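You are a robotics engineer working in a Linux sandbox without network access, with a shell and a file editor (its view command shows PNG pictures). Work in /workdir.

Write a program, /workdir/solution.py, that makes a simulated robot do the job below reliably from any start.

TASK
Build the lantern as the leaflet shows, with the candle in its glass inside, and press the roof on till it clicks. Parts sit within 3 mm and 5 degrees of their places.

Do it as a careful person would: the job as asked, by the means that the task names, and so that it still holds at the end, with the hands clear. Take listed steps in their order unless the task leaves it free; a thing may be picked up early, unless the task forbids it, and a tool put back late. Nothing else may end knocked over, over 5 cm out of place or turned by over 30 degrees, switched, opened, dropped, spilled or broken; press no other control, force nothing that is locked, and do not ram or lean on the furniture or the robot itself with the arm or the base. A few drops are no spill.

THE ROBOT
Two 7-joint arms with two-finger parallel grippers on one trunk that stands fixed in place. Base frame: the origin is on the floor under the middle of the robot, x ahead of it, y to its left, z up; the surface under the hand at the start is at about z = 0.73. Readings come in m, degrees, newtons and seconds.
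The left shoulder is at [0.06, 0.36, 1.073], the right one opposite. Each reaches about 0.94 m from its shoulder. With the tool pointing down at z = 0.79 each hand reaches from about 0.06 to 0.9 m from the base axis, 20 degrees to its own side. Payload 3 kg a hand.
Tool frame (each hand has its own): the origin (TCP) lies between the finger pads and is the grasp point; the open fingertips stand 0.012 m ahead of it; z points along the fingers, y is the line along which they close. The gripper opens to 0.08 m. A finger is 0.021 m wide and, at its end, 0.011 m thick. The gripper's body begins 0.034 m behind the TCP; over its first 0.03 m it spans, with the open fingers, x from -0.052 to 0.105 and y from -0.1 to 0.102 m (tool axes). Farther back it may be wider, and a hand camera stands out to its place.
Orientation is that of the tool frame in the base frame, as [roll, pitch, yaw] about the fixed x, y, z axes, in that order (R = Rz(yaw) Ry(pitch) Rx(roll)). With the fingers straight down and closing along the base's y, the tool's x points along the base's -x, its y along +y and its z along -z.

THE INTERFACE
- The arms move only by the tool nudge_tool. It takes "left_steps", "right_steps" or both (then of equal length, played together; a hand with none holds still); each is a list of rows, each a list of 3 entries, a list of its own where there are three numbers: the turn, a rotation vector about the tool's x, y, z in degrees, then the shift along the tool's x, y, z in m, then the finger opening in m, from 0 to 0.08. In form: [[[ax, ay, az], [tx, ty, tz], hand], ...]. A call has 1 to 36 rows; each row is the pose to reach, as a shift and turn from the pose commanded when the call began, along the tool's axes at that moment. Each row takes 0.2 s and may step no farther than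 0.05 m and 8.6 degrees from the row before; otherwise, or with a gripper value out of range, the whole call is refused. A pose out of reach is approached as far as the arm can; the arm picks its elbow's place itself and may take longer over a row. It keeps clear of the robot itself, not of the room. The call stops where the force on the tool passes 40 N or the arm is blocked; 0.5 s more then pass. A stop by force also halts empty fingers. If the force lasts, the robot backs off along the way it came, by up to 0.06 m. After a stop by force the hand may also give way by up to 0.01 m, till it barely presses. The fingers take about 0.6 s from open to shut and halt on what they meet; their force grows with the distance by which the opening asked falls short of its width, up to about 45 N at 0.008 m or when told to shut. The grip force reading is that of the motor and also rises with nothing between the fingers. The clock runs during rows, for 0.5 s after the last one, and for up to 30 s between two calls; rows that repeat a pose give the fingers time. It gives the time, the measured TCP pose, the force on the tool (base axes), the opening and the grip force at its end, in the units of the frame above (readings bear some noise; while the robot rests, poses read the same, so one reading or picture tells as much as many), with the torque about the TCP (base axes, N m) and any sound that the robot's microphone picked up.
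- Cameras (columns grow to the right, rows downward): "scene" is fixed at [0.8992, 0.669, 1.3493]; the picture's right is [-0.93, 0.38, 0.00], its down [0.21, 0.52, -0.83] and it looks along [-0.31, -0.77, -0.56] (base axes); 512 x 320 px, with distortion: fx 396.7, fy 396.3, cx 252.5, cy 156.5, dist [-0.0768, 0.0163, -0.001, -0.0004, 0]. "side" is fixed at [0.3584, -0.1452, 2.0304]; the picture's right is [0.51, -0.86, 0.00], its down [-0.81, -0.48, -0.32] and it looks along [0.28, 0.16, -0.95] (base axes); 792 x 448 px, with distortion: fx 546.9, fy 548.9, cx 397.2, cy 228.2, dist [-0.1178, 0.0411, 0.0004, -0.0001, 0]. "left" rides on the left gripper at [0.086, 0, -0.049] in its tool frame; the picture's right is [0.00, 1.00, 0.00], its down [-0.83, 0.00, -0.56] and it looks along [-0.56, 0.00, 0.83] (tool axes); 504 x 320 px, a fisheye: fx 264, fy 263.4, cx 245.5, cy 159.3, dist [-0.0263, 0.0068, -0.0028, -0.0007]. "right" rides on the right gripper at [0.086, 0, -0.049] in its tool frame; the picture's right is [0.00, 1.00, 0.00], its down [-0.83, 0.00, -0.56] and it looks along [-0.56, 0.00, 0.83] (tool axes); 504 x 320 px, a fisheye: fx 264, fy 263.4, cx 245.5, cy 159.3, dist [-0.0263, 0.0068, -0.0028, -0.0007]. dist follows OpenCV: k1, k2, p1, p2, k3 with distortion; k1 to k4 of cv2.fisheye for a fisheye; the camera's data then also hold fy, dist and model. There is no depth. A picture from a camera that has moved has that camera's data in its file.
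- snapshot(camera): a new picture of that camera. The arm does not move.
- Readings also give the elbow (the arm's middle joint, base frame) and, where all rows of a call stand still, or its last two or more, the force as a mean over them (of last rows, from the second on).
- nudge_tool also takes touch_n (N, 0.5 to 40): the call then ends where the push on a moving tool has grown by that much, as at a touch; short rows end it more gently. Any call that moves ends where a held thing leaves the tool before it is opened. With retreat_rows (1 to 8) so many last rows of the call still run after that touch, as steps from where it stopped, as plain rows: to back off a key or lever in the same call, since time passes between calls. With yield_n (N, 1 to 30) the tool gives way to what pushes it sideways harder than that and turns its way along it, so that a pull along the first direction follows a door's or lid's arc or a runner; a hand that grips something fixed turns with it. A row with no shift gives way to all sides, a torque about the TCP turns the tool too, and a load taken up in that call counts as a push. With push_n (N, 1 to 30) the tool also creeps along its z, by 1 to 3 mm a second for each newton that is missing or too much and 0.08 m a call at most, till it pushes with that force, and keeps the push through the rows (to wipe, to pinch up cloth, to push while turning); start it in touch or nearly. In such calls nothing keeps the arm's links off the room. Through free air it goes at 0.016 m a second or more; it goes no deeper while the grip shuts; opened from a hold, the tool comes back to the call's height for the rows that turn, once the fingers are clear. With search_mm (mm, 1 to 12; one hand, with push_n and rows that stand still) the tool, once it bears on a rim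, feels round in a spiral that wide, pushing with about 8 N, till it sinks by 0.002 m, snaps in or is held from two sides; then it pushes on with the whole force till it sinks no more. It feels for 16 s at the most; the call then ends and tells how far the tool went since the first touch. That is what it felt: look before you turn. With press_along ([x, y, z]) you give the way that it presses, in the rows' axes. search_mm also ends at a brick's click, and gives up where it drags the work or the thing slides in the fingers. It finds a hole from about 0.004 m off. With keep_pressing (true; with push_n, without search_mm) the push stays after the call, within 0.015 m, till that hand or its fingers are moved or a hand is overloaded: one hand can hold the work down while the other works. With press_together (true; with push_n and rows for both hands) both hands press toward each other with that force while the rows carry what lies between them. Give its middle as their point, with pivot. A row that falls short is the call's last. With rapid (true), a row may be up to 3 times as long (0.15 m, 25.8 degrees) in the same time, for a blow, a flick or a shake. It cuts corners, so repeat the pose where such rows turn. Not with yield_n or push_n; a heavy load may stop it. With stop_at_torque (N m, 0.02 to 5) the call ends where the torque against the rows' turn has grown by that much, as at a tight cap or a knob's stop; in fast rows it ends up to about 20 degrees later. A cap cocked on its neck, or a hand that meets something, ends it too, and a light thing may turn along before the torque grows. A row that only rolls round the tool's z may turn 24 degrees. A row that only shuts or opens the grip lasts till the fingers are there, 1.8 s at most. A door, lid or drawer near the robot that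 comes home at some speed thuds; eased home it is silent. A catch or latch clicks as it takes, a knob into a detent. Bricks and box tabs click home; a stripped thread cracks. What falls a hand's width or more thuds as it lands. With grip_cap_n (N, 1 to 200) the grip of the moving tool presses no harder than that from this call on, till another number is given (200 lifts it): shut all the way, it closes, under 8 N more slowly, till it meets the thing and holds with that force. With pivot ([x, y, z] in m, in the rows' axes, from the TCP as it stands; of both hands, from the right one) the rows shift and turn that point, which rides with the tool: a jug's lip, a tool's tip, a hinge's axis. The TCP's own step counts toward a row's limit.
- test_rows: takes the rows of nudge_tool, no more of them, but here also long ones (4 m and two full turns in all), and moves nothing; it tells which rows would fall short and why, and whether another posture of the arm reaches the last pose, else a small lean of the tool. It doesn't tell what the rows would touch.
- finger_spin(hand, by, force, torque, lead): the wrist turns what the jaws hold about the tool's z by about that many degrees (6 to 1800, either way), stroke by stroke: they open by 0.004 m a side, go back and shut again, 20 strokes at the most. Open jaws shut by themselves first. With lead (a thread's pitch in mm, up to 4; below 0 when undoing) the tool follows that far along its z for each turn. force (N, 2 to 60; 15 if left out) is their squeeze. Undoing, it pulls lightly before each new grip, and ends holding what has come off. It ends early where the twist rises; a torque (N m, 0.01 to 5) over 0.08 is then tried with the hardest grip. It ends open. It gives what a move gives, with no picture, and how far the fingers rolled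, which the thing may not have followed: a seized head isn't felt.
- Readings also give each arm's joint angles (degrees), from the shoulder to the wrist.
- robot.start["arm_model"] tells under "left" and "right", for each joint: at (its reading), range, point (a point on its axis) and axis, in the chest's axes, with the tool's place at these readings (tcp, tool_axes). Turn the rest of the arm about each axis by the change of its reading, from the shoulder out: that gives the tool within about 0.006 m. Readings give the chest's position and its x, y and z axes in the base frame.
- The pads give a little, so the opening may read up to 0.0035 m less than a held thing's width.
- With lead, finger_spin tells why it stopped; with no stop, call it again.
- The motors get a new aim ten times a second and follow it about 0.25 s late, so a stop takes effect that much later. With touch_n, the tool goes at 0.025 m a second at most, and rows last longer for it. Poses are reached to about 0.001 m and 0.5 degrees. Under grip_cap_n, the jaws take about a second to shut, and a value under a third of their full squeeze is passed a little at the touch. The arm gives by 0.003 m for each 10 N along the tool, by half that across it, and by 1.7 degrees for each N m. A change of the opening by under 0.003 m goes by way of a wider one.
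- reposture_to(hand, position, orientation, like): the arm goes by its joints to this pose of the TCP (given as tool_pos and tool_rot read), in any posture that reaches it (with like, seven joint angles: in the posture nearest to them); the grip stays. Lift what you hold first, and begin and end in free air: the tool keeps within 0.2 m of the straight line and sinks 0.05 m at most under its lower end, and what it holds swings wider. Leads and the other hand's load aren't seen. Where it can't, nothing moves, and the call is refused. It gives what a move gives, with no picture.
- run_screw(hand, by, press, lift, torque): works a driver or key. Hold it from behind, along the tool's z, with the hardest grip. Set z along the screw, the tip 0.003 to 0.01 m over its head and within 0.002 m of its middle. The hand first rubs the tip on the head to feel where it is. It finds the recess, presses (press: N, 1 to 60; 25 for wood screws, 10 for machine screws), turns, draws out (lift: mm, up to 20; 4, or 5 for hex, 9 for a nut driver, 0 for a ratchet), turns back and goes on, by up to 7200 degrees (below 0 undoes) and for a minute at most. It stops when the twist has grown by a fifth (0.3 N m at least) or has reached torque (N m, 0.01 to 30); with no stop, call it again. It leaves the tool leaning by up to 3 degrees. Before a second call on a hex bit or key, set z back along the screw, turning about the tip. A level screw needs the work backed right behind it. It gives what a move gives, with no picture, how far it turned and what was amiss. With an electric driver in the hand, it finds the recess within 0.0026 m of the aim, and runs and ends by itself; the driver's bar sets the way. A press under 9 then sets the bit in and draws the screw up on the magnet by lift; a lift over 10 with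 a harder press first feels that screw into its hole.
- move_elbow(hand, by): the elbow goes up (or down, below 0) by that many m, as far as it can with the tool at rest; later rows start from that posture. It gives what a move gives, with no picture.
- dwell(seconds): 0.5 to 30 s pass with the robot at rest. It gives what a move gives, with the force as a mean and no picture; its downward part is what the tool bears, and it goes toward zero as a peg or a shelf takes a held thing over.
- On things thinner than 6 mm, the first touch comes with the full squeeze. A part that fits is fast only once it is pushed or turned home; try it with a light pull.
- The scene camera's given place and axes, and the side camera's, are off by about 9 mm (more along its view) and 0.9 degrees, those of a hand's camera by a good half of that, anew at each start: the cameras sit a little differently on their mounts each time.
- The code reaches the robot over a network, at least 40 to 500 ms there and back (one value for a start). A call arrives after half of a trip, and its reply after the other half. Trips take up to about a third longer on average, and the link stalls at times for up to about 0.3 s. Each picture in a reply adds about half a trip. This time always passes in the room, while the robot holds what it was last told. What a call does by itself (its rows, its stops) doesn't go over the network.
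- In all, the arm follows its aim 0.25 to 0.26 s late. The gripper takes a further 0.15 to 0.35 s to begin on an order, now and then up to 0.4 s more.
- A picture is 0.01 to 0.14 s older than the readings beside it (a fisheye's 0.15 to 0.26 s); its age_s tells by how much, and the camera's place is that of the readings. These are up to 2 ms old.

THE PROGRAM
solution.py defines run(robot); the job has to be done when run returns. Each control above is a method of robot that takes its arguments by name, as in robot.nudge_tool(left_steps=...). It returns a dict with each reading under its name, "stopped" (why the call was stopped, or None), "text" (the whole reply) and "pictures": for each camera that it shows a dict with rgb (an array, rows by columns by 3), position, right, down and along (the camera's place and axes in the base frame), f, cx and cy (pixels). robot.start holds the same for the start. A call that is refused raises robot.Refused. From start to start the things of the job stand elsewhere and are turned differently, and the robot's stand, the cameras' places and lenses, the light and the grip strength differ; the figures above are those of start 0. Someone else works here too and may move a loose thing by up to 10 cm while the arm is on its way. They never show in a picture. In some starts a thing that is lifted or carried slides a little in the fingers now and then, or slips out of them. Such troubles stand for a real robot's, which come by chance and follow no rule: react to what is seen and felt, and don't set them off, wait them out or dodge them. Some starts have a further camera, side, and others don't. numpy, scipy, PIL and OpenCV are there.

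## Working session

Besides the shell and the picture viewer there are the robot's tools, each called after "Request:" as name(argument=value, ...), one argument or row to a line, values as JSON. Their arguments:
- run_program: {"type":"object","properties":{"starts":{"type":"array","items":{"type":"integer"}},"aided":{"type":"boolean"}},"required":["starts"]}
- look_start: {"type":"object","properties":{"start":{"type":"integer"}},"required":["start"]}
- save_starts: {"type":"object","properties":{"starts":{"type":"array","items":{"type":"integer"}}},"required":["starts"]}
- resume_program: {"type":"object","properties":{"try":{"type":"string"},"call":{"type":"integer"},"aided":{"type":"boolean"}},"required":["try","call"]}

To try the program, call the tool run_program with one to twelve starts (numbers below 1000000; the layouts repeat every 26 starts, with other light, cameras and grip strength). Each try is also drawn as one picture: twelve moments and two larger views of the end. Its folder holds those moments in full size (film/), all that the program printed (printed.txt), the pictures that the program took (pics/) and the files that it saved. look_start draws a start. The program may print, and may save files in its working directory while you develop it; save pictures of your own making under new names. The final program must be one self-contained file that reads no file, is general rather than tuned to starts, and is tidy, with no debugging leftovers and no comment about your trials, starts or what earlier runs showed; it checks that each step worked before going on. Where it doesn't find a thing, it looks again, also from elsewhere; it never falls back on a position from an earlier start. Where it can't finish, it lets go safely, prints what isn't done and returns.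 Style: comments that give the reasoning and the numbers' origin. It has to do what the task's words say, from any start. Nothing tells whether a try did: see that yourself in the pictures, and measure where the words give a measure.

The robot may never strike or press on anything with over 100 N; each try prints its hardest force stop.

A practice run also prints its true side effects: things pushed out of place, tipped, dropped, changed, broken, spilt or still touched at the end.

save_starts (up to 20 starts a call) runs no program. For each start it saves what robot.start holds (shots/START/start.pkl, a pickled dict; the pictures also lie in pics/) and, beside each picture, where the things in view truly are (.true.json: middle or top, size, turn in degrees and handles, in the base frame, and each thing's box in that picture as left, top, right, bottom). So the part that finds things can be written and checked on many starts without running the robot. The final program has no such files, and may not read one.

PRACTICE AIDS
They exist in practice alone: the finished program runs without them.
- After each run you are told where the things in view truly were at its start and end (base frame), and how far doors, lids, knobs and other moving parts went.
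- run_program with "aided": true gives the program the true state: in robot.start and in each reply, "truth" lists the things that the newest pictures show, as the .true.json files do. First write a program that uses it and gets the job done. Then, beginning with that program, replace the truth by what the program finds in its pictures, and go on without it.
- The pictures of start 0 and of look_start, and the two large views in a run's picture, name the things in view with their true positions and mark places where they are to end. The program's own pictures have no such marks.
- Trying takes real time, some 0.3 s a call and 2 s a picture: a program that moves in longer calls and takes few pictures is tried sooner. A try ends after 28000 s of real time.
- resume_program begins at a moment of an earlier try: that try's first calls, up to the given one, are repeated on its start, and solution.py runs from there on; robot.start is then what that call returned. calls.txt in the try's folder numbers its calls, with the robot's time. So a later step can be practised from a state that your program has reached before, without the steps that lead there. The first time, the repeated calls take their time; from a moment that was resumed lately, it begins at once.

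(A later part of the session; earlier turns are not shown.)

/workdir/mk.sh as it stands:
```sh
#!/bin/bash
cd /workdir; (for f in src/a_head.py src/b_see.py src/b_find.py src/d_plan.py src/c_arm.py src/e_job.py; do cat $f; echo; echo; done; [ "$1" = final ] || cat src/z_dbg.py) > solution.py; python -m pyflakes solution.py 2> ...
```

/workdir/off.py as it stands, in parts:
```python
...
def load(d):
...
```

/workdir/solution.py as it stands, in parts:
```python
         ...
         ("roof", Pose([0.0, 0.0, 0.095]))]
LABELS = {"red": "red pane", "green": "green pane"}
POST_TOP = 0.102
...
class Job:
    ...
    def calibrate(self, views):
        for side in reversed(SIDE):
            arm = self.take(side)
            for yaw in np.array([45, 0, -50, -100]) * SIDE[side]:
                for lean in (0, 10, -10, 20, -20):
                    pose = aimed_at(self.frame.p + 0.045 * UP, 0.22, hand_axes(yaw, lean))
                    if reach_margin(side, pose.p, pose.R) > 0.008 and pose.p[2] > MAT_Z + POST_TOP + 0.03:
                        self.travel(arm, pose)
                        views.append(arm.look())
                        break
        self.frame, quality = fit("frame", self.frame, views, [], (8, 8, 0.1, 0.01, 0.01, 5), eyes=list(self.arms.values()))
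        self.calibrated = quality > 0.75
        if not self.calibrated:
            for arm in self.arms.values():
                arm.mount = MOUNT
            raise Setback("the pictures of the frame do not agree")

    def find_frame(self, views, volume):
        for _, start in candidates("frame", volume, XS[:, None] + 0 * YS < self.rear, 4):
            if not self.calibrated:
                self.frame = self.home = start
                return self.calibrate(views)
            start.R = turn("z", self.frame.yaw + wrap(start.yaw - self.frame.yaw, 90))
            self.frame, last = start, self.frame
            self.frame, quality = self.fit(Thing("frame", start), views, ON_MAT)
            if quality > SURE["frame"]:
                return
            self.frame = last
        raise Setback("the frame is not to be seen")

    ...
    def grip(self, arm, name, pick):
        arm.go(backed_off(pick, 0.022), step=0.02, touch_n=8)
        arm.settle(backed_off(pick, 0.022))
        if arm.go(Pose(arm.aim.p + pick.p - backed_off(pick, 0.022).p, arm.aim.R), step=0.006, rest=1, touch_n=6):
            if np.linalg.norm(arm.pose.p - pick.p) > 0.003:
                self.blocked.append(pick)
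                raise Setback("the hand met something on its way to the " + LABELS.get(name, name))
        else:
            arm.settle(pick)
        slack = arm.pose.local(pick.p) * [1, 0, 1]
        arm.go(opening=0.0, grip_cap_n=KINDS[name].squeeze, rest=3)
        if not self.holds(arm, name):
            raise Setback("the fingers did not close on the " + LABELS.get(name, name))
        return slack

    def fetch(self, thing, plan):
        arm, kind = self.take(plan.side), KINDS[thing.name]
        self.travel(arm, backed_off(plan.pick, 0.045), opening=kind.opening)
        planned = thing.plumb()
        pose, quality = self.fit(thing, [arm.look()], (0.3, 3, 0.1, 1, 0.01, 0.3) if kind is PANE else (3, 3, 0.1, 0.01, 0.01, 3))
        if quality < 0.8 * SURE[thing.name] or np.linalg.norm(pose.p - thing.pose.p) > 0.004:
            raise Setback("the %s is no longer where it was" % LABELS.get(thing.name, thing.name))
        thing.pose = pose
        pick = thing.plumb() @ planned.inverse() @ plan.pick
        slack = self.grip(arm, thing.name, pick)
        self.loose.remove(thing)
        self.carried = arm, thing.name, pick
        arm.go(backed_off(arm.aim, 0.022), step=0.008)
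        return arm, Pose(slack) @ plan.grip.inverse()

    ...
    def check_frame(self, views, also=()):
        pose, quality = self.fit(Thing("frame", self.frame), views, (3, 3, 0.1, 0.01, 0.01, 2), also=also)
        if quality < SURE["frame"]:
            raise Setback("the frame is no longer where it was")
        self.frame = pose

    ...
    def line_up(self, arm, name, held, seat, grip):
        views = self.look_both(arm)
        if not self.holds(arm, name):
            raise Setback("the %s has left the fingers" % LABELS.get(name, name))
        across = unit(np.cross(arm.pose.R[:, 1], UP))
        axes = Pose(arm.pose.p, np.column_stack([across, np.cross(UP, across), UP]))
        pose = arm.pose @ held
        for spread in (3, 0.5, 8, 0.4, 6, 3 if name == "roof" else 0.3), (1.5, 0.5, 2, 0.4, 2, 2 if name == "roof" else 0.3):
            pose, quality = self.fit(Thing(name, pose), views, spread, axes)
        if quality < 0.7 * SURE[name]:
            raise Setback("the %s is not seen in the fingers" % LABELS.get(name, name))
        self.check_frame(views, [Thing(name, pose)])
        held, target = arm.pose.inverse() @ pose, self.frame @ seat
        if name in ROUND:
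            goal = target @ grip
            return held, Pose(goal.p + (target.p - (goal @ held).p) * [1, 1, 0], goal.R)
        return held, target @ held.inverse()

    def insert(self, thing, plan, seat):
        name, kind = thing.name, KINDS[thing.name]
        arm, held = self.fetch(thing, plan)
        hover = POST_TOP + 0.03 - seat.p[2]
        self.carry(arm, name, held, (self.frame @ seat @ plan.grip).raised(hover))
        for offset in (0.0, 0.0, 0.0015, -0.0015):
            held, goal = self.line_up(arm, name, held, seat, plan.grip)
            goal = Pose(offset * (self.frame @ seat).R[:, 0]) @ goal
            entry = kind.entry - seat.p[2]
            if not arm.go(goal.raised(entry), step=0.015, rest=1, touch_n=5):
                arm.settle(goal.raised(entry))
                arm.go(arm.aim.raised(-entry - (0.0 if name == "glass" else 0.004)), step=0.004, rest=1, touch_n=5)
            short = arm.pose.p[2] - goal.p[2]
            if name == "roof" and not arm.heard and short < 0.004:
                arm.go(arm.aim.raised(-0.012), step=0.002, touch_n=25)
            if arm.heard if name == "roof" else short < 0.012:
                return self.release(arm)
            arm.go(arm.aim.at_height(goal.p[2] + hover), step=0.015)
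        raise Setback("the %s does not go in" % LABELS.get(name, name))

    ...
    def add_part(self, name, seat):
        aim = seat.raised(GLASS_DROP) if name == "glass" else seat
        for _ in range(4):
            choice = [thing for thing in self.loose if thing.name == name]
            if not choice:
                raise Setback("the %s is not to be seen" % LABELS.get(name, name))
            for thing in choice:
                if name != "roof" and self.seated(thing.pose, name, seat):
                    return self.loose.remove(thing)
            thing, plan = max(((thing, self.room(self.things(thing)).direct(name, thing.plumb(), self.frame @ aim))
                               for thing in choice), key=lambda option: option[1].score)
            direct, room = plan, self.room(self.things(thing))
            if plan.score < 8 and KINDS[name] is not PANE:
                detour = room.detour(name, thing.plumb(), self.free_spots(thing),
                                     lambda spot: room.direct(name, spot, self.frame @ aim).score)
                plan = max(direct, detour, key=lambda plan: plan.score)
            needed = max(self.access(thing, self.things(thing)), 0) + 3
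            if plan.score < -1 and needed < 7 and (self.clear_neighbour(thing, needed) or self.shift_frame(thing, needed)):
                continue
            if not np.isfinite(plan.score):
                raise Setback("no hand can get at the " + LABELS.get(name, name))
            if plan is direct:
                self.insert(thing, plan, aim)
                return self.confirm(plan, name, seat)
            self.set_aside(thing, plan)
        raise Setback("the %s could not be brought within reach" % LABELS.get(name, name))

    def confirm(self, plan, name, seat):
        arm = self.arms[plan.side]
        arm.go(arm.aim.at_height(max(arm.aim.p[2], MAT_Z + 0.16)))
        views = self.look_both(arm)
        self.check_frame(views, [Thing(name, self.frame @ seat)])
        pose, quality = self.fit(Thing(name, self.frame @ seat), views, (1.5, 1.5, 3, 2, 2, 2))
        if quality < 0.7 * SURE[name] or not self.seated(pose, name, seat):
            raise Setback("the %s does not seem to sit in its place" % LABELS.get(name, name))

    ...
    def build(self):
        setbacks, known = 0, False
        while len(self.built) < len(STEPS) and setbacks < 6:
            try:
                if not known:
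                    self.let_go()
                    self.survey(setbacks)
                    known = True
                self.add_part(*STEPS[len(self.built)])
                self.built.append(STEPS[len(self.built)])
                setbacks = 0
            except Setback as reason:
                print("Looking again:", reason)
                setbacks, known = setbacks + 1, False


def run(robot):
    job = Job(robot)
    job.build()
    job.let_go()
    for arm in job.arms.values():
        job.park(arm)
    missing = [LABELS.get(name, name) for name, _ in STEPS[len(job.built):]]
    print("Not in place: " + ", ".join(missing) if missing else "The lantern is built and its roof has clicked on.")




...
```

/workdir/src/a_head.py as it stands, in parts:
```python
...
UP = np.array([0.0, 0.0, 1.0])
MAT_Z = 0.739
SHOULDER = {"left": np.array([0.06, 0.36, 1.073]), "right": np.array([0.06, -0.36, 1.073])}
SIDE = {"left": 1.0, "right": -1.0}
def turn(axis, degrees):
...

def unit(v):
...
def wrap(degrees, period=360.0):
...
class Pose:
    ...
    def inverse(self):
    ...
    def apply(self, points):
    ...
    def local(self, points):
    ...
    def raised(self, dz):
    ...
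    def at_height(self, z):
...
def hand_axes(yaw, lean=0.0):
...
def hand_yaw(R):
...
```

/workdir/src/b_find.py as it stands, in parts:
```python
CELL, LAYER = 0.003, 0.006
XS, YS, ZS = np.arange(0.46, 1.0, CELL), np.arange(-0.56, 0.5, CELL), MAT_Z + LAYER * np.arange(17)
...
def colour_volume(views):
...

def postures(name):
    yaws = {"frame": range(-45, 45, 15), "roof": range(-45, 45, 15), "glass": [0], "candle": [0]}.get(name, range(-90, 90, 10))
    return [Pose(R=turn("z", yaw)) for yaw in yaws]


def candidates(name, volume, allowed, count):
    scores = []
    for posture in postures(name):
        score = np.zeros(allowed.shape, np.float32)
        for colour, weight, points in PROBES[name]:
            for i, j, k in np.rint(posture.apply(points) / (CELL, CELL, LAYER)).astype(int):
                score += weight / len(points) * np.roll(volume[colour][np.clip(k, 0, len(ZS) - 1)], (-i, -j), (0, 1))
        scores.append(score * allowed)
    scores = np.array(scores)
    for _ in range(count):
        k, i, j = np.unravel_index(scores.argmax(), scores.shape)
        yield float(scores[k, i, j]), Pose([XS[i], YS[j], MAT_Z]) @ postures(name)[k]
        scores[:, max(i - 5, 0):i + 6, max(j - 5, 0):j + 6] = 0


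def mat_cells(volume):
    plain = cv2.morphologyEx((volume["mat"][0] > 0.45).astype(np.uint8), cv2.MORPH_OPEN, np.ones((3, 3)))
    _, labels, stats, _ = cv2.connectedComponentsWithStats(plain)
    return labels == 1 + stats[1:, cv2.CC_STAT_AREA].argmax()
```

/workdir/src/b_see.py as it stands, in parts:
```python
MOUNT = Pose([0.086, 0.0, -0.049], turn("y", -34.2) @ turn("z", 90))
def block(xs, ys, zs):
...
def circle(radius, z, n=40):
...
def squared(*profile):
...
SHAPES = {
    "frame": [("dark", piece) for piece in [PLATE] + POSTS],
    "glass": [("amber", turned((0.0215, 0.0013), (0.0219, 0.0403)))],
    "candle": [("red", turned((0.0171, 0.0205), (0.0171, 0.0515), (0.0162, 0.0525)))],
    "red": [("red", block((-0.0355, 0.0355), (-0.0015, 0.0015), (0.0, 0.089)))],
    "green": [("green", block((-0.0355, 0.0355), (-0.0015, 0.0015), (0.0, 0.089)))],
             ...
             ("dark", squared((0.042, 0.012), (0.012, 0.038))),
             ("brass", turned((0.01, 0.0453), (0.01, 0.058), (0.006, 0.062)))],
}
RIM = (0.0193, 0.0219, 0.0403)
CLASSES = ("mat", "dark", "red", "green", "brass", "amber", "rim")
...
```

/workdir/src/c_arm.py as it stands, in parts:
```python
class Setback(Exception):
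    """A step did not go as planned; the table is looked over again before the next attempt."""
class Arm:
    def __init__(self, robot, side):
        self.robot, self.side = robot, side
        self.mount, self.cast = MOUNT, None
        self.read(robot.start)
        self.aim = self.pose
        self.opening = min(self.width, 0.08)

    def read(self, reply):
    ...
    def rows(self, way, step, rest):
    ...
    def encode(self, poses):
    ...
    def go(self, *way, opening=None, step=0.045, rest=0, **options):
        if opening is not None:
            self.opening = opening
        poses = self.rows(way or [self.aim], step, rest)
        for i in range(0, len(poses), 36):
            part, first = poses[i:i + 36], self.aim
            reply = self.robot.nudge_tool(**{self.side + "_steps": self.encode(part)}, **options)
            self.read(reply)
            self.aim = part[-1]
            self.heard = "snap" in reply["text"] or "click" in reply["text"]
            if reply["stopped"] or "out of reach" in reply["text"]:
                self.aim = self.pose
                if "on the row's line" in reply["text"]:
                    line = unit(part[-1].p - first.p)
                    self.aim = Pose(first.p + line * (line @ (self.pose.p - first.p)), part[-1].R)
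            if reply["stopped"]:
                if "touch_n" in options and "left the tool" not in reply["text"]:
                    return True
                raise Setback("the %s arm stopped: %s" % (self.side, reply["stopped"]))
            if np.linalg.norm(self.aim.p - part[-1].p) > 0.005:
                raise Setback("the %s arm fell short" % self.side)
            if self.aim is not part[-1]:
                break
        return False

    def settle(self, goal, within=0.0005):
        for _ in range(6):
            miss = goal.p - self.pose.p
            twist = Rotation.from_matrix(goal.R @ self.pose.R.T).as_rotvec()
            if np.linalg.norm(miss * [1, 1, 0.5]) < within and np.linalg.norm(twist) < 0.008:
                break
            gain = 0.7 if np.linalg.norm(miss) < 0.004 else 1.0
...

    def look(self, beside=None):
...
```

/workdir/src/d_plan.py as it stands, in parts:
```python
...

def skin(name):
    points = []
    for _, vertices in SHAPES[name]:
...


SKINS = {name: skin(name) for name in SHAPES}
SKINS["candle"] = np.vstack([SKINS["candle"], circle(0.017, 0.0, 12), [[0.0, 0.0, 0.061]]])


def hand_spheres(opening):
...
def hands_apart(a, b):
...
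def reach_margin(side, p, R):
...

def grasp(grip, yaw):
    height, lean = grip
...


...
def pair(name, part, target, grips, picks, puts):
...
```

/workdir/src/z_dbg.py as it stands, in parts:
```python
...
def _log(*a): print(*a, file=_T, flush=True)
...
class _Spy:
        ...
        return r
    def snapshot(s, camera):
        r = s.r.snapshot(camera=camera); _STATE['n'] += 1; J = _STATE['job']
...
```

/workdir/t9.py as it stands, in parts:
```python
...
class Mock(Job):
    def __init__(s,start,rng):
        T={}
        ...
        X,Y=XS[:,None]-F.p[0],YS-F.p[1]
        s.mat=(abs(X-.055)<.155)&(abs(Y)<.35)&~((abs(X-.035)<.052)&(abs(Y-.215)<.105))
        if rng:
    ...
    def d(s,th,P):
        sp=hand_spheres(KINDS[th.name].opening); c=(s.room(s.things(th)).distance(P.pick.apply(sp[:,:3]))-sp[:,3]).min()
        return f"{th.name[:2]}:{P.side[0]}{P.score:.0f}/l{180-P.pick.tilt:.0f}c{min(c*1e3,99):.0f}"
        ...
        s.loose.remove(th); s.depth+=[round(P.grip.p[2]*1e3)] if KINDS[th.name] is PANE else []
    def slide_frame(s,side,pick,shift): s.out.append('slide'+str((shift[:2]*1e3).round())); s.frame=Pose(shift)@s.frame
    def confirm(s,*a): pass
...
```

View /workdir/v/a.png

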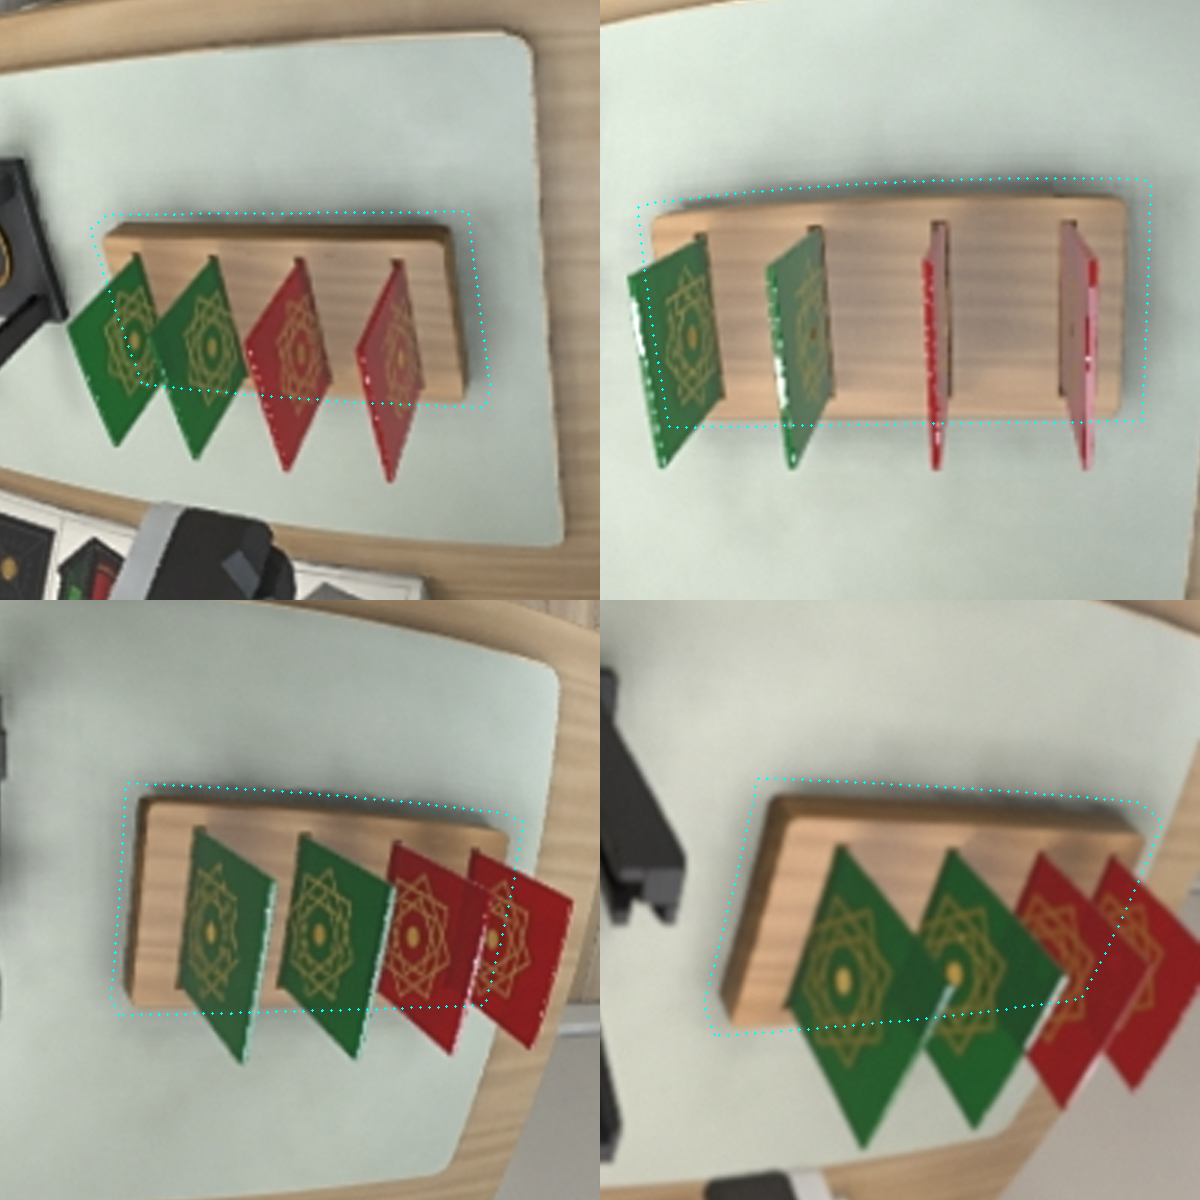

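```bash
cd /workdir && python - <<'EOF'
p='/workdir/src/d_plan.py'; s=open(p).read()
i=s.index('def skin(name)'); j=s.index('def grasp(')
mid=s[i:j]
mid=mid.replace('''[[0.0, 0.0, 0.061]]])
''','''[[0.0, 0.0, 0.061]]])
SKINS["rack"] = np.vstack([SKINS["rack"], block(np.linspace(-0.046, 0.046, 14), np.linspace(-0.099, 0.099, 29), (0.017,))])
''')
s='''Hold = collections.namedtuple("Hold", "grips width opening drop cost")
Kind = collections.namedtuple("Kind", "symmetries holds squeeze radius entry")
Plan = collections.namedtuple("Plan", "score side pick grip hold target")


def grasp(height, lean=0, yaw=0, ahead=0.0):
    return Pose(turn("z", yaw) @ [ahead, 0.0, height], hand_axes(yaw, lean))


def spins(step):
    return [Pose(R=turn("z", yaw)) for yaw in range(0, 360, step)]


def edge_grasp(lean):
    sin, cos = math.sin(math.radians(lean)), math.cos(math.radians(lean))
    return grasp(0.077, lean, 90, math.copysign(0.012 * abs(sin) + 0.0105 * cos - 0.0015, -lean))


def round_kind(height, width, opening, drop, squeeze, entry):
    leaning = [grasp(h, lean) for h in (height - 0.012, height) for lean in range(-60, 61, 5)]
    holds = [Hold([grasp(height)], width, opening, drop, 0), Hold(leaning, width, opening, None, 0)]
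    return Kind(spins(5), holds, squeeze, width / 2, entry)


FLAT_PINCH = Hold([grasp(h, lean) for h in (0.079, 0.071) for lean in range(-30, 31, 5)], 0.003, 0.03, 0.0, 0)
CORNER_PINCH = Hold([grasp(0.079, lean, 0, -0.025 * np.sign(lean)) for lean in range(-70, 71, 10)], 0.003, 0.022, 0.04, 8)
EDGE_GRIP = Hold([edge_grasp(lean) for lean in (-70, -65, -60, -55, 55, 60, 65, 70)], 0.071, 0.08, 0.045, 8)
PANE = Kind(spins(180) + [Pose(0.089 * UP, turn(axis, 180)) for axis in "xy"], [FLAT_PINCH, CORNER_PINCH, EDGE_GRIP], 200, 0.036, 0.107)
KNOB_GRIP = Hold([grasp(0.056, lean, yaw) for lean in range(-55, 56, 5) for yaw in range(0, 90, 5)], 0.02, 0.04, 0.0, 0)
POST_GRIP = Hold([grasp(0.094)], 0.014, 0.034, None, 0)
KINDS = {"glass": round_kind(0.044, 0.043, 0.058, 0.013, 25, 0.031),
         "candle": round_kind(0.052, 0.034, 0.048, 0.0, 200, 0.065),
         "red": PANE, "green": PANE,
         "roof": Kind(spins(90), [KNOB_GRIP], 200, 0.066, 0.107),
         "frame": Kind(spins(90), [POST_GRIP], 200, 0.055, None)}
NO_PLAN = Plan(-np.inf, None, None, None, None, None)


'''+mid+'''def pair(name, hold, part, target, picks, puts):
    depth = 600 * np.array([grip.p[2] for grip in hold.grips])
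    total = picks.max(2) + 0.5 * puts.max(2) - depth
    s, g = np.unravel_index(total.argmax(), total.shape)
    if not np.isfinite(total[s, g]):
        return NO_PLAN
    first, second = (KINDS[name].symmetries[scores[s, g].argmax()] @ hold.grips[g] for scores in (picks, puts))
    return Plan(picks[s, g].max() - hold.cost, list(SIDE)[s], part @ first, second, hold, target)


def best_of(*plans):
    return max(plans, key=lambda plan: plan.score)


class Room:
    def __init__(self, things, rear, blocked):
        rise = np.linspace(0.0, 0.27, 15)[:, None]
        leaflet = np.dstack(np.broadcast_arrays(rear + 0.035 + 0.45 * rise, YS[::7], MAT_Z + rise)).reshape(-1, 3)
        self.tree = cKDTree(np.vstack([thing.pose.apply(SKINS[thing.name]) for thing in things] + [leaflet]))
        self.blocked = blocked

    def distance(self, points):
        return self.tree.query(points, distance_upper_bound=0.09)[0]

    def rate(self, name, part, hold, opening=None):
        likes = [part @ symmetry for symmetry in KINDS[name].symmetries]
        axes = np.array([like.R for like in likes])
        R = axes @ np.array([grip.R for grip in hold.grips])[:, None]
        p = np.einsum("sij,gj->gsi", axes, [grip.p for grip in hold.grips]) + [like.p for like in likes]
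        reach = np.array([np.minimum(reach_margin(side, p, R), reach_margin(side, p + 0.11 * UP, R)) for side in SIDE])
        slant = np.degrees(np.arccos(np.clip(-R[..., 2, 2], -1, 1)))
        near = (reach.max(0) > 0.004) & (slant < 72)
        spheres = hand_spheres(opening or hold.opening)
        centres = p[near][:, None] + spheres[:, :3] @ R[near].transpose(0, 2, 1)
        floor = min(MAT_Z, part.apply(SKINS[name])[:, 2].min()) - np.where(spheres[:, 2] > -0.03, 0.008, 0.002)
        clear = np.full(near.shape, -1.0)
        clear[near] = (np.minimum(self.distance(centres), centres[..., 2] - floor) - spheres[:, 3]).min(1)
        score = np.interp(clear, (0.0, 0.004, 0.012), (-8, 4, 12)) + 100 * np.minimum(reach, 0.03) - 0.01 * abs(hand_yaw(R)) - 0.1 * slant
        for tool in self.blocked:
            score -= 12 * ((np.linalg.norm(p - tool.p, axis=-1) < 0.02) & (np.linalg.norm(R - tool.R, axis=(-2, -1)) < 0.6))
        return np.where((reach > 0.004) & (clear > 0), score, -np.inf)

    def direct(self, name, part, seat):
        best = NO_PLAN
        for hold in KINDS[name].holds:
            if hold.drop is not None:
                target = seat.raised(hold.drop)
                puts = self.rate(name, target, hold, hold.width + 0.008)
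                best = best_of(best, pair(name, hold, part, target, self.rate(name, part, hold), puts))
        return best

    def detour(self, name, part, spots, worth):
        hold = KINDS[name].holds[-1]
        picks = self.rate(name, part, hold)
        best, tried = NO_PLAN, 0
        for spot in sorted(spots, key=lambda spot: np.linalg.norm(spot - part.p)):
            cost = 6 + 5 * np.linalg.norm(spot - part.p)
            if picks.max() + 3 - cost <= best.score or tried == 40:
                break
            if not any(np.isfinite(scores).any() and reach_margin(side, spot + 0.15 * UP, hand_axes(0)) > -0.1
                       for side, scores in zip(SIDE, picks)):
                continue
            onward = worth(Pose(spot))
            if min(picks.max(), onward) + 1.5 + 0.1 * onward - cost > best.score + 0.5:
                puts, tried = self.rate(name, Pose(spot), hold), tried + 1
                plan = pair(name, hold, part, Pose(spot), picks, np.where(puts > 0, puts, -np.inf))
                score = min(plan.score, onward, puts.max()) + 0.1 * (puts.max() + onward) - cost
                best = best_of(best, plan._replace(score=score))
        return best
'''
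open(p,'w').write(s)

p='/workdir/src/b_see.py'; s=open(p).read()
s=s.replace('''(0.006, 0.062)))],
''','''(0.006, 0.062)))],
    "rack": [("wood", block((-0.046, 0.046), (-0.099, 0.099), (0.0, 0.017)))],
''')
open(p,'w').write(s)

p='/workdir/src/b_find.py'; s=open(p).read()
s=s.replace('''    return labels == 1 + stats[1:, cv2.CC_STAT_AREA].argmax()''','''    cells = np.argwhere(labels == 1 + stats[1:, cv2.CC_STAT_AREA].argmax())[:, ::-1].astype(np.int32)
    return cv2.fillConvexPoly(np.zeros_like(plain), cv2.convexHull(cells), 1)''')
open(p,'w').write(s)

p='/workdir/src/c_arm.py'; s=open(p).read()
s=s.replace('''        self.mount, self.cast = MOUNT, None
''','''        self.mount, self.cast, self.load, self.heard = MOUNT, None, None, False
''')
s=s.replace('''            if reply["stopped"]:
                if "touch_n" in options and "left the tool" not in reply["text"]:
                    return True
                raise Setback("the %s arm stopped: %s" % (self.side, reply["stopped"]))
''','''            if "left the tool" in reply["text"]:
                self.load = None
                raise Setback("the part has slipped from the %s hand" % self.side)
            if reply["stopped"]:
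                if "touch_n" in options:
                    return True
                raise Setback("the %s arm ran into something" % self.side)
''')
s=s.replace('''    def settle(''','''    def can_reach(self, *way):
        reply = self.robot.test_rows(**{self.side + "_steps": self.encode(self.rows(way, 0.15, 0)[::3] + [way[-1]])})
        return "short" not in reply["text"]

    def settle(''')
open(p,'w').write(s)
EOF
cat > src/e_job.py <<'EOF'
STEPS = [("glass", Pose([0.0, 0.0, 0.012])), ("candle", Pose([0.0, 0.0, 0.0175])),
         ("red", Pose([0.039, 0.0, 0.0115], turn("z", 90))), ("red", Pose([-0.039, 0.0, 0.0115], turn("z", 90))),
         ("green", Pose([0.0, -0.039, 0.0115])), ("green", Pose([0.0, 0.039, 0.0115])),
         ("roof", Pose([0.0, 0.0, 0.095]))]
LABELS = {"frame": "frame", "glass": "glass", "candle": "candle", "red": "red pane", "green": "green pane", "roof": "roof"}
ROUND = ("glass", "candle")
POST_TOP = 0.102
OVERVIEW = [(0.56, 0.42), (0.68, 0.29), (0.66, 0.05), (0.56, 0.12)]
SURE = {"frame": 0.6, "roof": 0.6, "candle": 0.55, "glass": 0.4, "red": 0.5, "green": 0.5}


class Thing:
    def __init__(self, name, pose):
        self.name, self.pose = name, pose

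    def plumb(self):
        if self.pose.tilt > 6:
            return self.pose
        grip = KINDS[self.name].holds[0].grips[0].p
        return Pose(self.pose.apply(grip) - grip, turn("z", self.pose.yaw))

    def middle(self):
        return Pose(self.pose.apply(SKINS[self.name].mean(0)))


def aimed_at(point, distance, R):
    return Pose(point - R @ (MOUNT.p + distance * MOUNT.R[:, 2]), R)


def backed_off(tool, distance):
    y = tool.R[:, 1]
    return Pose(tool.p + distance * unit(UP - y * y[2]), tool.R)


class Job:
    def __init__(self, robot):
        self.arms = {side: Arm(robot, side) for side in SIDE}
        self.frame = self.home = self.mat = self.rear = None
        self.built, self.loose, self.fixtures, self.blocked = [], [], [], []

    def lantern(self):
        return [Thing("frame", self.frame)] + [Thing(name, self.frame @ seat) for name, seat in self.built]

    def things(self, but=None):
        if self.frame is None:
            return []
        return self.lantern() + self.fixtures + [thing for thing in self.loose if thing is not but]

    def fit(self, thing, views, spread, axes=None, also=()):
        others = [other for other in self.things(thing) + list(also)
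                  if other.name != "rack" and not other.name == thing.name == "frame"]
        bodies = [(colour, other.pose.apply(vertices)) for other in others for colour, vertices in SHAPES[other.name]]
        return fit(thing.name, thing.pose, views, bodies, spread, axes)

    def room(self, things):
        return Room(things, self.rear, self.blocked)

    # Moving about

    def travel(self, arm, goal, hang=0.0, step=0.04, opening=None):
        spheres = hand_spheres(0.08)
        hang = max([hang] + [(spheres[:, 3] - spheres[:, :3] @ q.R[2]).max() for q in (arm.aim, goal)])
        tops = [thing.pose.apply(SKINS[thing.name])[:, 2].max() for thing in self.things()]
        level = max(tops + [MAT_Z + POST_TOP]) + 0.02 + hang
        way = arm.rows([arm.aim.at_height(max(level, arm.aim.p[2])), goal.at_height(max(level, goal.p[2]))], step, 0)
        for pose in way:
            inward = 0.004 * unit((SHOULDER[arm.side] - pose.p) * [1, 1, 0])
            while pose.p[2] > level - 0.001 and reach_margin(arm.side, pose.p, pose.R) < 0.004 < reach_margin(arm.side, pose.p + 50 * inward, pose.R):
                pose.p = pose.p + inward
        arm.go(*way, goal, opening=opening)

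    def park(self, arm):
        rest = Pose([0.5, 0.42 * SIDE[arm.side], 1.0], hand_axes(0))
        if np.linalg.norm(arm.aim.p - rest.p) > 0.01:
            self.travel(arm, rest)

    def other(self, arm):
        return self.arms["left" if arm.side == "right" else "right"]

    def take(self, side):
        self.park(self.other(self.arms[side]))
        return self.arms[side]

    # Finding things

    def overview(self, attempt):
        views = []
        for side in SIDE:
            arm = self.take(side)
            for x, y in OVERVIEW:
                camera = np.array([x - 0.02 * (attempt % 3), (y + 0.03 * (attempt % 2)) * SIDE[side], 1.08])
                self.travel(arm, aimed_at(camera, 0.0, hand_axes(-15 * (attempt % 3) * SIDE[side], -10)), opening=0.08)
                views.append(arm.look())
        return views

    def circle_round(self, side, point, yaws):
        arm, views = self.take(side), []
        for yaw in np.array(yaws) * SIDE[side]:
            for lean in (0, 10, -10, 20, -20):
                pose = aimed_at(point, 0.22, hand_axes(yaw, lean))
                if reach_margin(side, pose.p, pose.R) > 0.008 and pose.p[2] > MAT_Z + POST_TOP + 0.03:
                    self.travel(arm, pose)
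                    views.append(arm.look())
                    break
        return views

    def calibrate(self, views):
        for side in reversed(SIDE):
            views += self.circle_round(side, self.frame.p + 0.045 * UP, (45, 0, -50, -100))
        self.frame, quality = fit("frame", self.frame, views, [], (8, 8, 0.1, 0.01, 0.01, 5), eyes=list(self.arms.values()))
        if quality < 0.75:
            for arm in self.arms.values():
                arm.mount = MOUNT
            raise Setback("the pictures of the frame do not agree")
        self.home = self.frame

    def find_frame(self, views, volume):
        for start in candidates("frame", volume, XS[:, None] + 0 * YS < self.rear, upright("frame"), 4):
            if self.home is None:
                self.frame = start
                return self.calibrate(views)
            start.R = turn("z", self.frame.yaw + wrap(start.yaw - self.frame.yaw, 90))
            self.frame, last = start, self.frame
            self.frame, quality = self.fit(Thing("frame", start), views, (4, 4, 0.1, 0.01, 0.01, 4))
            if quality > SURE["frame"]:
                return
            self.frame = last
        raise Setback("the frame is not to be seen")

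    def find(self, name, views, volume):
        allowed = XS[:, None] + 0 * YS < self.rear + 0.02
        for other in self.things():
            gap = 0.07 if other.name == "frame" else 0.02 * (other.name == name)
            allowed &= np.hypot(XS[:, None] - other.pose.p[0], YS - other.pose.p[1]) >= gap
        for start in candidates(name, volume, allowed, upright(name), 8):
            thing = Thing(name, start)
            thing.pose, quality = self.fit(thing, views, (4, 4, 4, 6, 6, 6))
            if quality < 0.6 * SURE[name]:
                continue
            thing.pose, quality = self.fit(thing, views, (3, 3, 3, 6, 6, 4))
            if thing.pose.tilt < 6 and abs(thing.pose.p[2] - MAT_Z) < 0.004:
                thing.pose = thing.plumb().at_height(MAT_Z)
                thing.pose, quality = self.fit(thing, views, (2, 2, 0.1, 2 if KINDS[name] is PANE else 0.01, 0.01, 2))
            twin = any(other.name == name and np.linalg.norm(other.pose.p - thing.pose.p) < 0.015 for other in self.things())
            if quality > SURE[name] and not twin:
                self.loose.append(thing)
                return True
        return False

    def survey(self, attempt):
        self.loose = []
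        views = self.overview(attempt)
        volume = colour_volume(views)
        self.mat = mat_cells(volume)
        self.rear = XS[self.mat.sum(1) > 30].max()
        self.find_frame(views, volume)
        volume = colour_volume(views)
        unseen = [name for name, _ in STEPS[len(self.built):] if not self.find(name, views, volume)]
        panes = [thing.pose for thing in self.loose if KINDS[thing.name] is PANE]
        if len(panes) == 4 and not self.fixtures:
            self.fixtures = [Thing("rack", Pose(np.mean([pane.p for pane in panes], 0), turn("z", wrap(panes[0].yaw, 180))))]
        name, seat = STEPS[len(self.built)]
        if name in unseen:
            pose, quality = self.fit(Thing(name, self.frame @ seat), views, (4, 4, 6, 6, 6, 4))
            if quality > 0.8 * SURE[name] and self.frame.local(pose.p)[2] > seat.p[2] - 0.004:
                self.loose.append(Thing(name, pose))

    def check_frame(self, views, also=()):
        pose, quality = self.fit(Thing("frame", self.frame), views, (3, 3, 0.1, 0.01, 0.01, 2), also=also)
        if quality < SURE["frame"]:
            raise Setback("the frame is no longer where it was")
        self.frame = pose

    def look_both(self, arm):
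        free, target = self.other(arm), self.frame.p + 0.11 * UP
        for distance, yaw in itertools.product((0.36, 0.4, 0.44, 0.5), (45, 58, 32)):
            pose, nearer = (aimed_at(target, d, hand_axes(-yaw * SIDE[free.side], 20)) for d in (distance, distance - 0.03))
            if hands_apart(pose, arm.aim) > 0.11 and free.can_reach(pose, nearer):
                self.travel(free, pose, opening=0.08)
                break
        views = [free.look(beside=arm)]
        self.park(free)
        return views + [arm.look()]

    # Handling

    def holds(self, arm, hold):
        return max(hold.width - 0.005, 0.001) < arm.width < hold.width + 0.004

    def grip(self, arm, name, hold, pick):
        above = backed_off(pick, 0.022)
        arm.go(above, step=0.02, touch_n=8)
        arm.settle(above)
        if arm.go(Pose(arm.aim.p + pick.p - above.p, arm.aim.R), step=0.006, rest=1, touch_n=6):
            if np.linalg.norm(arm.pose.p - pick.p) > 0.003:
                self.blocked.append(pick)
                raise Setback("the hand met something on its way to the " + LABELS[name])
        elif hold is EDGE_GRIP:
            arm.go(arm.aim.raised(-0.005), step=0.001, touch_n=2)
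        else:
            arm.settle(pick)
        slack = arm.pose.local(pick.p) * [1, 0, 1]
        arm.go(opening=0.0, grip_cap_n=KINDS[name].squeeze, rest=3)
        if not self.holds(arm, hold):
            raise Setback("the fingers did not close on the " + LABELS[name])
        return slack

    def fetch(self, thing, plan):
        arm, planned = self.take(plan.side), thing.plumb()
        self.travel(arm, backed_off(plan.pick, 0.045), opening=plan.hold.opening)
        if planned.tilt > 6:
            spread, axes = (2, 2, 0.5, 0.5, 0.5, 2), thing.middle()
        else:
            spread, axes = (0.3, 3, 0.1, 1, 0.01, 0.3) if KINDS[thing.name] is PANE else (3, 3, 0.1, 0.01, 0.01, 3), None
        pose, quality = self.fit(thing, [arm.look()], spread, axes)
        if quality < 0.8 * SURE[thing.name] or np.linalg.norm(pose.p - thing.pose.p) > 0.004:
            raise Setback("the %s is no longer where it was" % LABELS[thing.name])
        thing.pose = pose
        pick = thing.plumb() @ planned.inverse() @ plan.pick
        slack = self.grip(arm, thing.name, plan.hold, pick)
        self.loose.remove(thing)
        arm.load = plan._replace(pick=pick)
        arm.go(backed_off(arm.aim, 0.022), step=0.008)
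        return arm, Pose(slack) @ plan.grip.inverse()

    def carry(self, arm, name, held, goal):
        hang = -min((held.apply(SKINS[name]) @ q.R[2]).min() for q in (arm.aim, goal))
        self.travel(arm, goal, hang + 0.012, step=0.02)

    def release(self, arm):
        arm.load = None
        arm.go(opening=min(arm.width + 0.012, 0.08), rest=2)
        arm.go(backed_off(arm.aim, 0.045), step=0.015)

    def set_down(self, arm, goal):
        arm.go(arm.aim.raised(goal.p[2] - arm.pose.p[2] - 0.011), step=0.003, touch_n=3)
        self.release(arm)

    def set_aside(self, thing, plan):
        arm, held = self.fetch(thing, plan)
        goal = plan.target @ plan.grip
        self.carry(arm, thing.name, held, goal.raised(0.025))
        self.set_down(arm, goal)
        self.loose.append(Thing(thing.name, plan.target))

    # Making room

    def free_spots(self, thing):
        radius = KINDS[thing.name].radius
        margin = cv2.distanceTransform(self.mat, cv2.DIST_L2, 5)[::5, ::5] * CELL
        spots = np.array([[XS[5 * i], YS[5 * j], MAT_Z] for i, j in np.argwhere(margin > radius + 0.008)]).reshape(-1, 3)
        return spots[self.room(self.things(thing)).distance(spots + 0.01 * UP) > radius + 0.014]

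    def access(self, thing, others):
        return max(self.room(others).rate(thing.name, thing.plumb(), hold).max() for hold in KINDS[thing.name].holds)

    def clear_neighbour(self, thing, needed):
        for other in self.loose:
            rest = [t for t in self.things(thing) if t is not other]
            if other is not thing and KINDS[other.name] is not PANE and self.access(thing, rest) > needed:
                spots = [spot for spot in self.free_spots(other) if np.linalg.norm(spot - thing.pose.p) > 0.12]
                plan = self.room(self.things(other)).detour(
                    other.name, other.plumb(), spots,
                    lambda spot: min(self.access(Thing(other.name, spot), self.things(other)), 12))
                if plan.score > -8:
                    self.set_aside(other, plan)
                    return True
        return False

    def shift_frame(self, thing, needed):
        others = self.fixtures + [other for other in self.loose if other is not thing]
        around, near = self.room(self.fixtures + self.loose), self.room(self.things()[1:])
        options = []
        for shift in np.vstack([circle(radius, 0.0, 12) for radius in (0.015, 0.03, 0.042)]):
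            frame = Pose(shift) @ self.frame
            i, j = np.rint((frame.apply(squared((KINDS["frame"].radius, 0.0)))[:, :2] - [XS[0], YS[0]]) / CELL).astype(int).T
            if (np.linalg.norm(frame.p - self.home.p) > 0.045 or not self.mat[i, j].all()
                    or around.distance(frame.apply(SKINS["frame"])).min() < 0.012):
                continue
            gain = self.access(thing, [Thing(part.name, Pose(shift) @ part.pose) for part in self.lantern()] + others)
            for post in squared((0.039, 0.0)) if gain > needed else ():
                start = self.frame @ Pose(post)
                scores = np.minimum(*(near.rate("frame", q, POST_GRIP) for q in (start, Pose(shift) @ start)))
                plan = pair("frame", POST_GRIP, start, Pose(shift), scores, scores)
                options.append(plan._replace(score=gain - 100 * np.linalg.norm(shift) + 0.2 * plan.score))
        plan = best_of(NO_PLAN, *options)
        if plan is not NO_PLAN:
            self.slide_frame(plan)
        return plan is not NO_PLAN

    def slide_frame(self, plan):
        arm = self.take(plan.side)
        self.travel(arm, plan.pick.raised(0.045), opening=POST_GRIP.opening)
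        self.grip(arm, "frame", POST_GRIP, plan.pick)
        arm.go(plan.target @ arm.aim, step=0.003, rest=1)
        self.release(arm)
        self.frame = plan.target @ self.frame
        self.check_frame([arm.look()])

    # Building

    def line_up(self, arm, name, held, plan, aim):
        views = self.look_both(arm)
        if not self.holds(arm, plan.hold):
            raise Setback("the %s has left the fingers" % LABELS[name])
        across = unit(np.cross(arm.pose.R[:, 1], UP))
        axes = Pose(arm.pose.p, np.column_stack([across, np.cross(UP, across), UP]))
        pose, roll = arm.pose @ held, 3 if name == "roof" else 0.3
        for spread in (3, 0.5, 8, 0.4, 6, roll), (1.5, 0.5, 2, 0.4, 2, roll):
            pose, quality = self.fit(Thing(name, pose), views, spread, axes)
        if quality < 0.7 * SURE[name]:
            raise Setback("the %s is not seen in the fingers" % LABELS[name])
        self.check_frame(views, [Thing(name, pose)])
        held, target = arm.pose.inverse() @ pose, self.frame @ aim
        if name in ROUND:
            goal = target @ plan.grip
            return held, Pose(goal.p + (target.p - (goal @ held).p) * [1, 1, 0], goal.R)
        return held, target @ held.inverse()

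    def insert(self, thing, plan, seat):
        name, aim = thing.name, seat.raised(plan.hold.drop)
        arm, held = self.fetch(thing, plan)
        hover, entry = POST_TOP + 0.03 - aim.p[2], KINDS[name].entry - aim.p[2]
        self.carry(arm, name, held, (self.frame @ aim @ plan.grip).raised(hover))
        for offset in (0.0, 0.0, 0.0015, -0.0015):
            held, goal = self.line_up(arm, name, held, plan, aim)
            goal = Pose(offset * (self.frame @ seat).R[:, 0]) @ goal
            if not arm.go(goal.raised(entry), step=0.015, rest=1, touch_n=5):
                arm.settle(goal.raised(entry))
                arm.go(arm.aim.raised(-entry - (0.0 if plan.hold.drop else 0.004)), step=0.004, rest=1, touch_n=5)
            short = arm.pose.p[2] - goal.p[2]
            if name == "roof" and not arm.heard and short < 0.004:
                arm.go(arm.aim.raised(-0.012), step=0.002, touch_n=25)
            if arm.heard if name == "roof" else short < 0.012:
                return self.release(arm)
            arm.go(arm.aim.at_height(goal.p[2] + hover), step=0.015)
        raise Setback("the %s does not go in" % LABELS[name])

    def seated(self, pose, name, seat):
        offsets = [(self.frame @ seat).inverse() @ pose @ symmetry for symmetry in KINDS[name].symmetries]
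        return any(np.linalg.norm(offset.apply(0.02 * UP) - 0.02 * UP) < 0.003 and offset.tilt < 5 for offset in offsets)

    def confirm(self, arm, name, seat):
        arm.go(arm.aim.at_height(max(arm.aim.p[2], MAT_Z + 0.16)))
        views = self.look_both(arm)
        self.check_frame(views, [Thing(name, self.frame @ seat)])
        pose, quality = self.fit(Thing(name, self.frame @ seat), views, (1.5, 1.5, 3, 2, 2, 2))
        if quality < 0.7 * SURE[name] or not self.seated(pose, name, seat):
            raise Setback("the %s does not seem to sit in its place" % LABELS[name])

    def add_part(self, name, seat):
        for _ in range(5):
            choice = [thing for thing in self.loose if thing.name == name]
            if not choice:
                raise Setback("the %s is not to be seen" % LABELS[name])
            for thing in choice:
                if name != "roof" and self.seated(thing.pose, name, seat):
                    return self.loose.remove(thing)
            thing, direct = max(((thing, self.room(self.things(thing)).direct(name, thing.plumb(), self.frame @ seat))
                                 for thing in choice), key=lambda option: option[1].score)
            plan, room = direct, self.room(self.things(thing))
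            if plan.score < 8 and KINDS[name] is not PANE:
                plan = best_of(direct, room.detour(name, thing.plumb(), self.free_spots(thing),
                                                   lambda spot: room.direct(name, spot, self.frame @ seat).score))
            needed = max(self.access(thing, self.things(thing)), 0) + 3
            if plan.score < -1 and needed < 7 and (self.clear_neighbour(thing, needed) or self.shift_frame(thing, needed)):
                continue
            if plan is NO_PLAN:
                raise Setback("no hand can get at the " + LABELS[name])
            if plan is direct:
                self.insert(thing, plan, seat)
                return self.confirm(self.arms[plan.side], name, seat)
            self.set_aside(thing, plan)
        raise Setback("the %s could not be brought within reach" % LABELS[name])

    def let_go(self):
        for arm in self.arms.values():
            if arm.load and self.holds(arm, arm.load.hold):
                self.park(self.other(arm))
                self.travel(arm, arm.load.pick.raised(0.035), hang=0.1, step=0.02)
                arm.settle(arm.load.pick.raised(0.035))
                self.set_down(arm, arm.load.pick)
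            elif arm.opening == 0.0:
                self.release(arm)

    def build(self):
        setbacks, known = 0, False
        while len(self.built) < len(STEPS) and setbacks < 8:
            try:
                if not known:
                    self.let_go()
                    self.survey(setbacks)
                    known = True
                self.add_part(*STEPS[len(self.built)])
                self.built.append(STEPS[len(self.built)])
                setbacks = 0
            except Setback as reason:
                print("Looking again:", reason)
                setbacks, known = setbacks + 1, False


def run(robot):
    job = Job(robot)
    job.build()
    job.let_go()
    for arm in job.arms.values():
        job.park(arm)
    missing = [LABELS[name] for name, _ in STEPS[len(job.built):]]
    print("Not in place: " + ", ".join(missing) if missing else "The lantern is built and its roof has clicked on.")
EOF
python - <<'EOF'
p='/workdir/src/b_find.py'; s=open(p).read()
s=s.replace("def postures(name)","def upright(name)").replace("def candidates(name, volume, allowed, count)","def candidates(name, volume, allowed, postures, count)").replace("in postures(name)","in postures")
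s=s.replace("yield float(scores[k, i, j]), Pose([XS[i], YS[j], MAT_Z]) @ postures(name)[k]","yield Pose([XS[i], YS[j], MAT_Z]) @ postures[k]")
open(p,'w').write(s)
p='/workdir/t9.py'; s=open(p).read()
s=s.replace("s.mat=(abs(X-.055)<.155)&(abs(Y)<.35)&~((abs(X-.035)<.052)&(abs(Y-.215)<.105))","s.mat=((abs(X-.055)<.155)&(abs(Y)<.35)).astype(np.uint8); s.fixtures=[Thing('rack',F@Pose([.035,.212,0]))]; s.arms=dict(left=0,right=0)")
s=s.replace("KINDS[th.name].opening","P.hold.opening").replace("def slide_frame(s,side,pick,shift): s","def slide_frame(s,P): shift=P.target.p; s")
open(p,'w').write(s)
p='/workdir/src/z_dbg.py'; s=open(p).read()
s=s.replace("    def snapshot(s","""    def test_rows(s, **k):
        r = s.r.test_rows(**k); _STATE['n'] += 1; _log('    test', r['text'][:300].replace('\\n', '|')); return r
    def snapshot(s""")
open(p,'w').write(s)
EOF
./mk.sh; python t9.py "0,1,16,18,44" v
```

```text
1031 solution.py
0 0  [79, 71, 79, 79] 3
1 1 slide[-30.   0.] ca:l4/l20c10>[ 0.08 -0.12] [79, 71, 79, 79] 31
16 16 gl:l1/l5c7>[0.13 0.11] [79, 71, 79, 79] 5
18 18 gl:l10/l15c15>[-0.06  0.17] ca:r11/l0c13>[-0.06 -0.13] [79, 79, 79, 79] 11
44 18 [roof[ 0.12 -0.11]] gl:l10/l15c15>[-0.06  0.17] ca:r11/l0c13>[-0.06 -0.13] FAIL no hand can get at the roof  10
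```

Request:
run_program(
  starts=[33,19],
  aided=true,
)

```text
start 33: the program ran to its end; ended at 513 s after 309 calls; force stops 0; side effects: none; picture: runs/017_start33/film.png
truly, at the start (base frame, m): amber votive glass middle [0.651, -0.226, 0.759], turned 146.0 degrees; striped votive candle middle [0.778, -0.196, 0.77], turned 135.0 degrees; lantern pane middle [0.715, 0.317, 0.783], turned 0.0 degrees; lantern pane middle [0.715, 0.217, 0.783], turned 0.0 degrees; lantern pane middle [0.715, 0.267, 0.783], turned 0.0 degrees; lantern pane middle [0.715, 0.167, 0.783], turned 0.0 degrees; lantern roof middle [0.837, 0.002, 0.77], turned -9.0 degrees; lantern frame middle [0.68, 0.03, 0.79], turned -90.0 degrees; lantern board middle [0.735, 0.03, 0.743], turned -90.0 degrees
truly, at the end (base frame, m): amber votive glass middle [0.68, 0.03, 0.771], turned 148.0 degrees; striped votive candle middle [0.681, 0.03, 0.787], turned 134.0 degrees; lantern pane middle [0.642, 0.031, 0.795], turned -90.0 degrees; lantern pane middle [0.679, -0.009, 0.795], turned 0.0 degrees; lantern pane middle [0.72, 0.03, 0.795], turned -90.0 degrees; lantern pane middle [0.68, 0.069, 0.795], turned 0.0 degrees; lantern roof middle [0.68, 0.03, 0.865], turned 0.0 degrees
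The lantern is built and its roof has clicked on.
t 513.3 cpu 45

start 19: the program ran to its end; ended at 453 s after 279 calls; force stops 0; side effects: none; picture: runs/017_start19/film.png
truly, at the start (base frame, m): amber votive glass middle [0.617, -0.025, 0.756], turned -78.0 degrees; striped votive candle middle [0.638, -0.135, 0.77], turned -144.0 degrees; lantern pane middle [0.765, 0.217, 0.783], turned 0.0 degrees; lantern pane middle [0.765, 0.117, 0.783], turned 0.0 degrees; lantern pane middle [0.765, 0.167, 0.783], turned 0.0 degrees; lantern pane middle [0.765, 0.067, 0.783], turned 0.0 degrees; lantern roof middle [0.879, -0.087, 0.77], turned -77.0 degrees; lantern frame middle [0.73, -0.07, 0.79], turned -90.0 degrees
truly, at the end (base frame, m): amber votive glass middle [0.731, -0.07, 0.771], turned -79.0 degrees; striped votive candle middle [0.73, -0.07, 0.787], turned 26.0 degrees; lantern pane middle [0.769, -0.069, 0.795], turned -90.0 degrees; lantern pane middle [0.73, -0.031, 0.795], turned 0.0 degrees; lantern pane middle [0.691, -0.07, 0.795], turned -90.0 degrees; lantern pane middle [0.73, -0.109, 0.795], turned 0.0 degrees; lantern roof middle [0.73, -0.07, 0.865], turned -180.0 degrees
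The lantern is built and its roof has clicked on.
t 453.1 cpu 41
```

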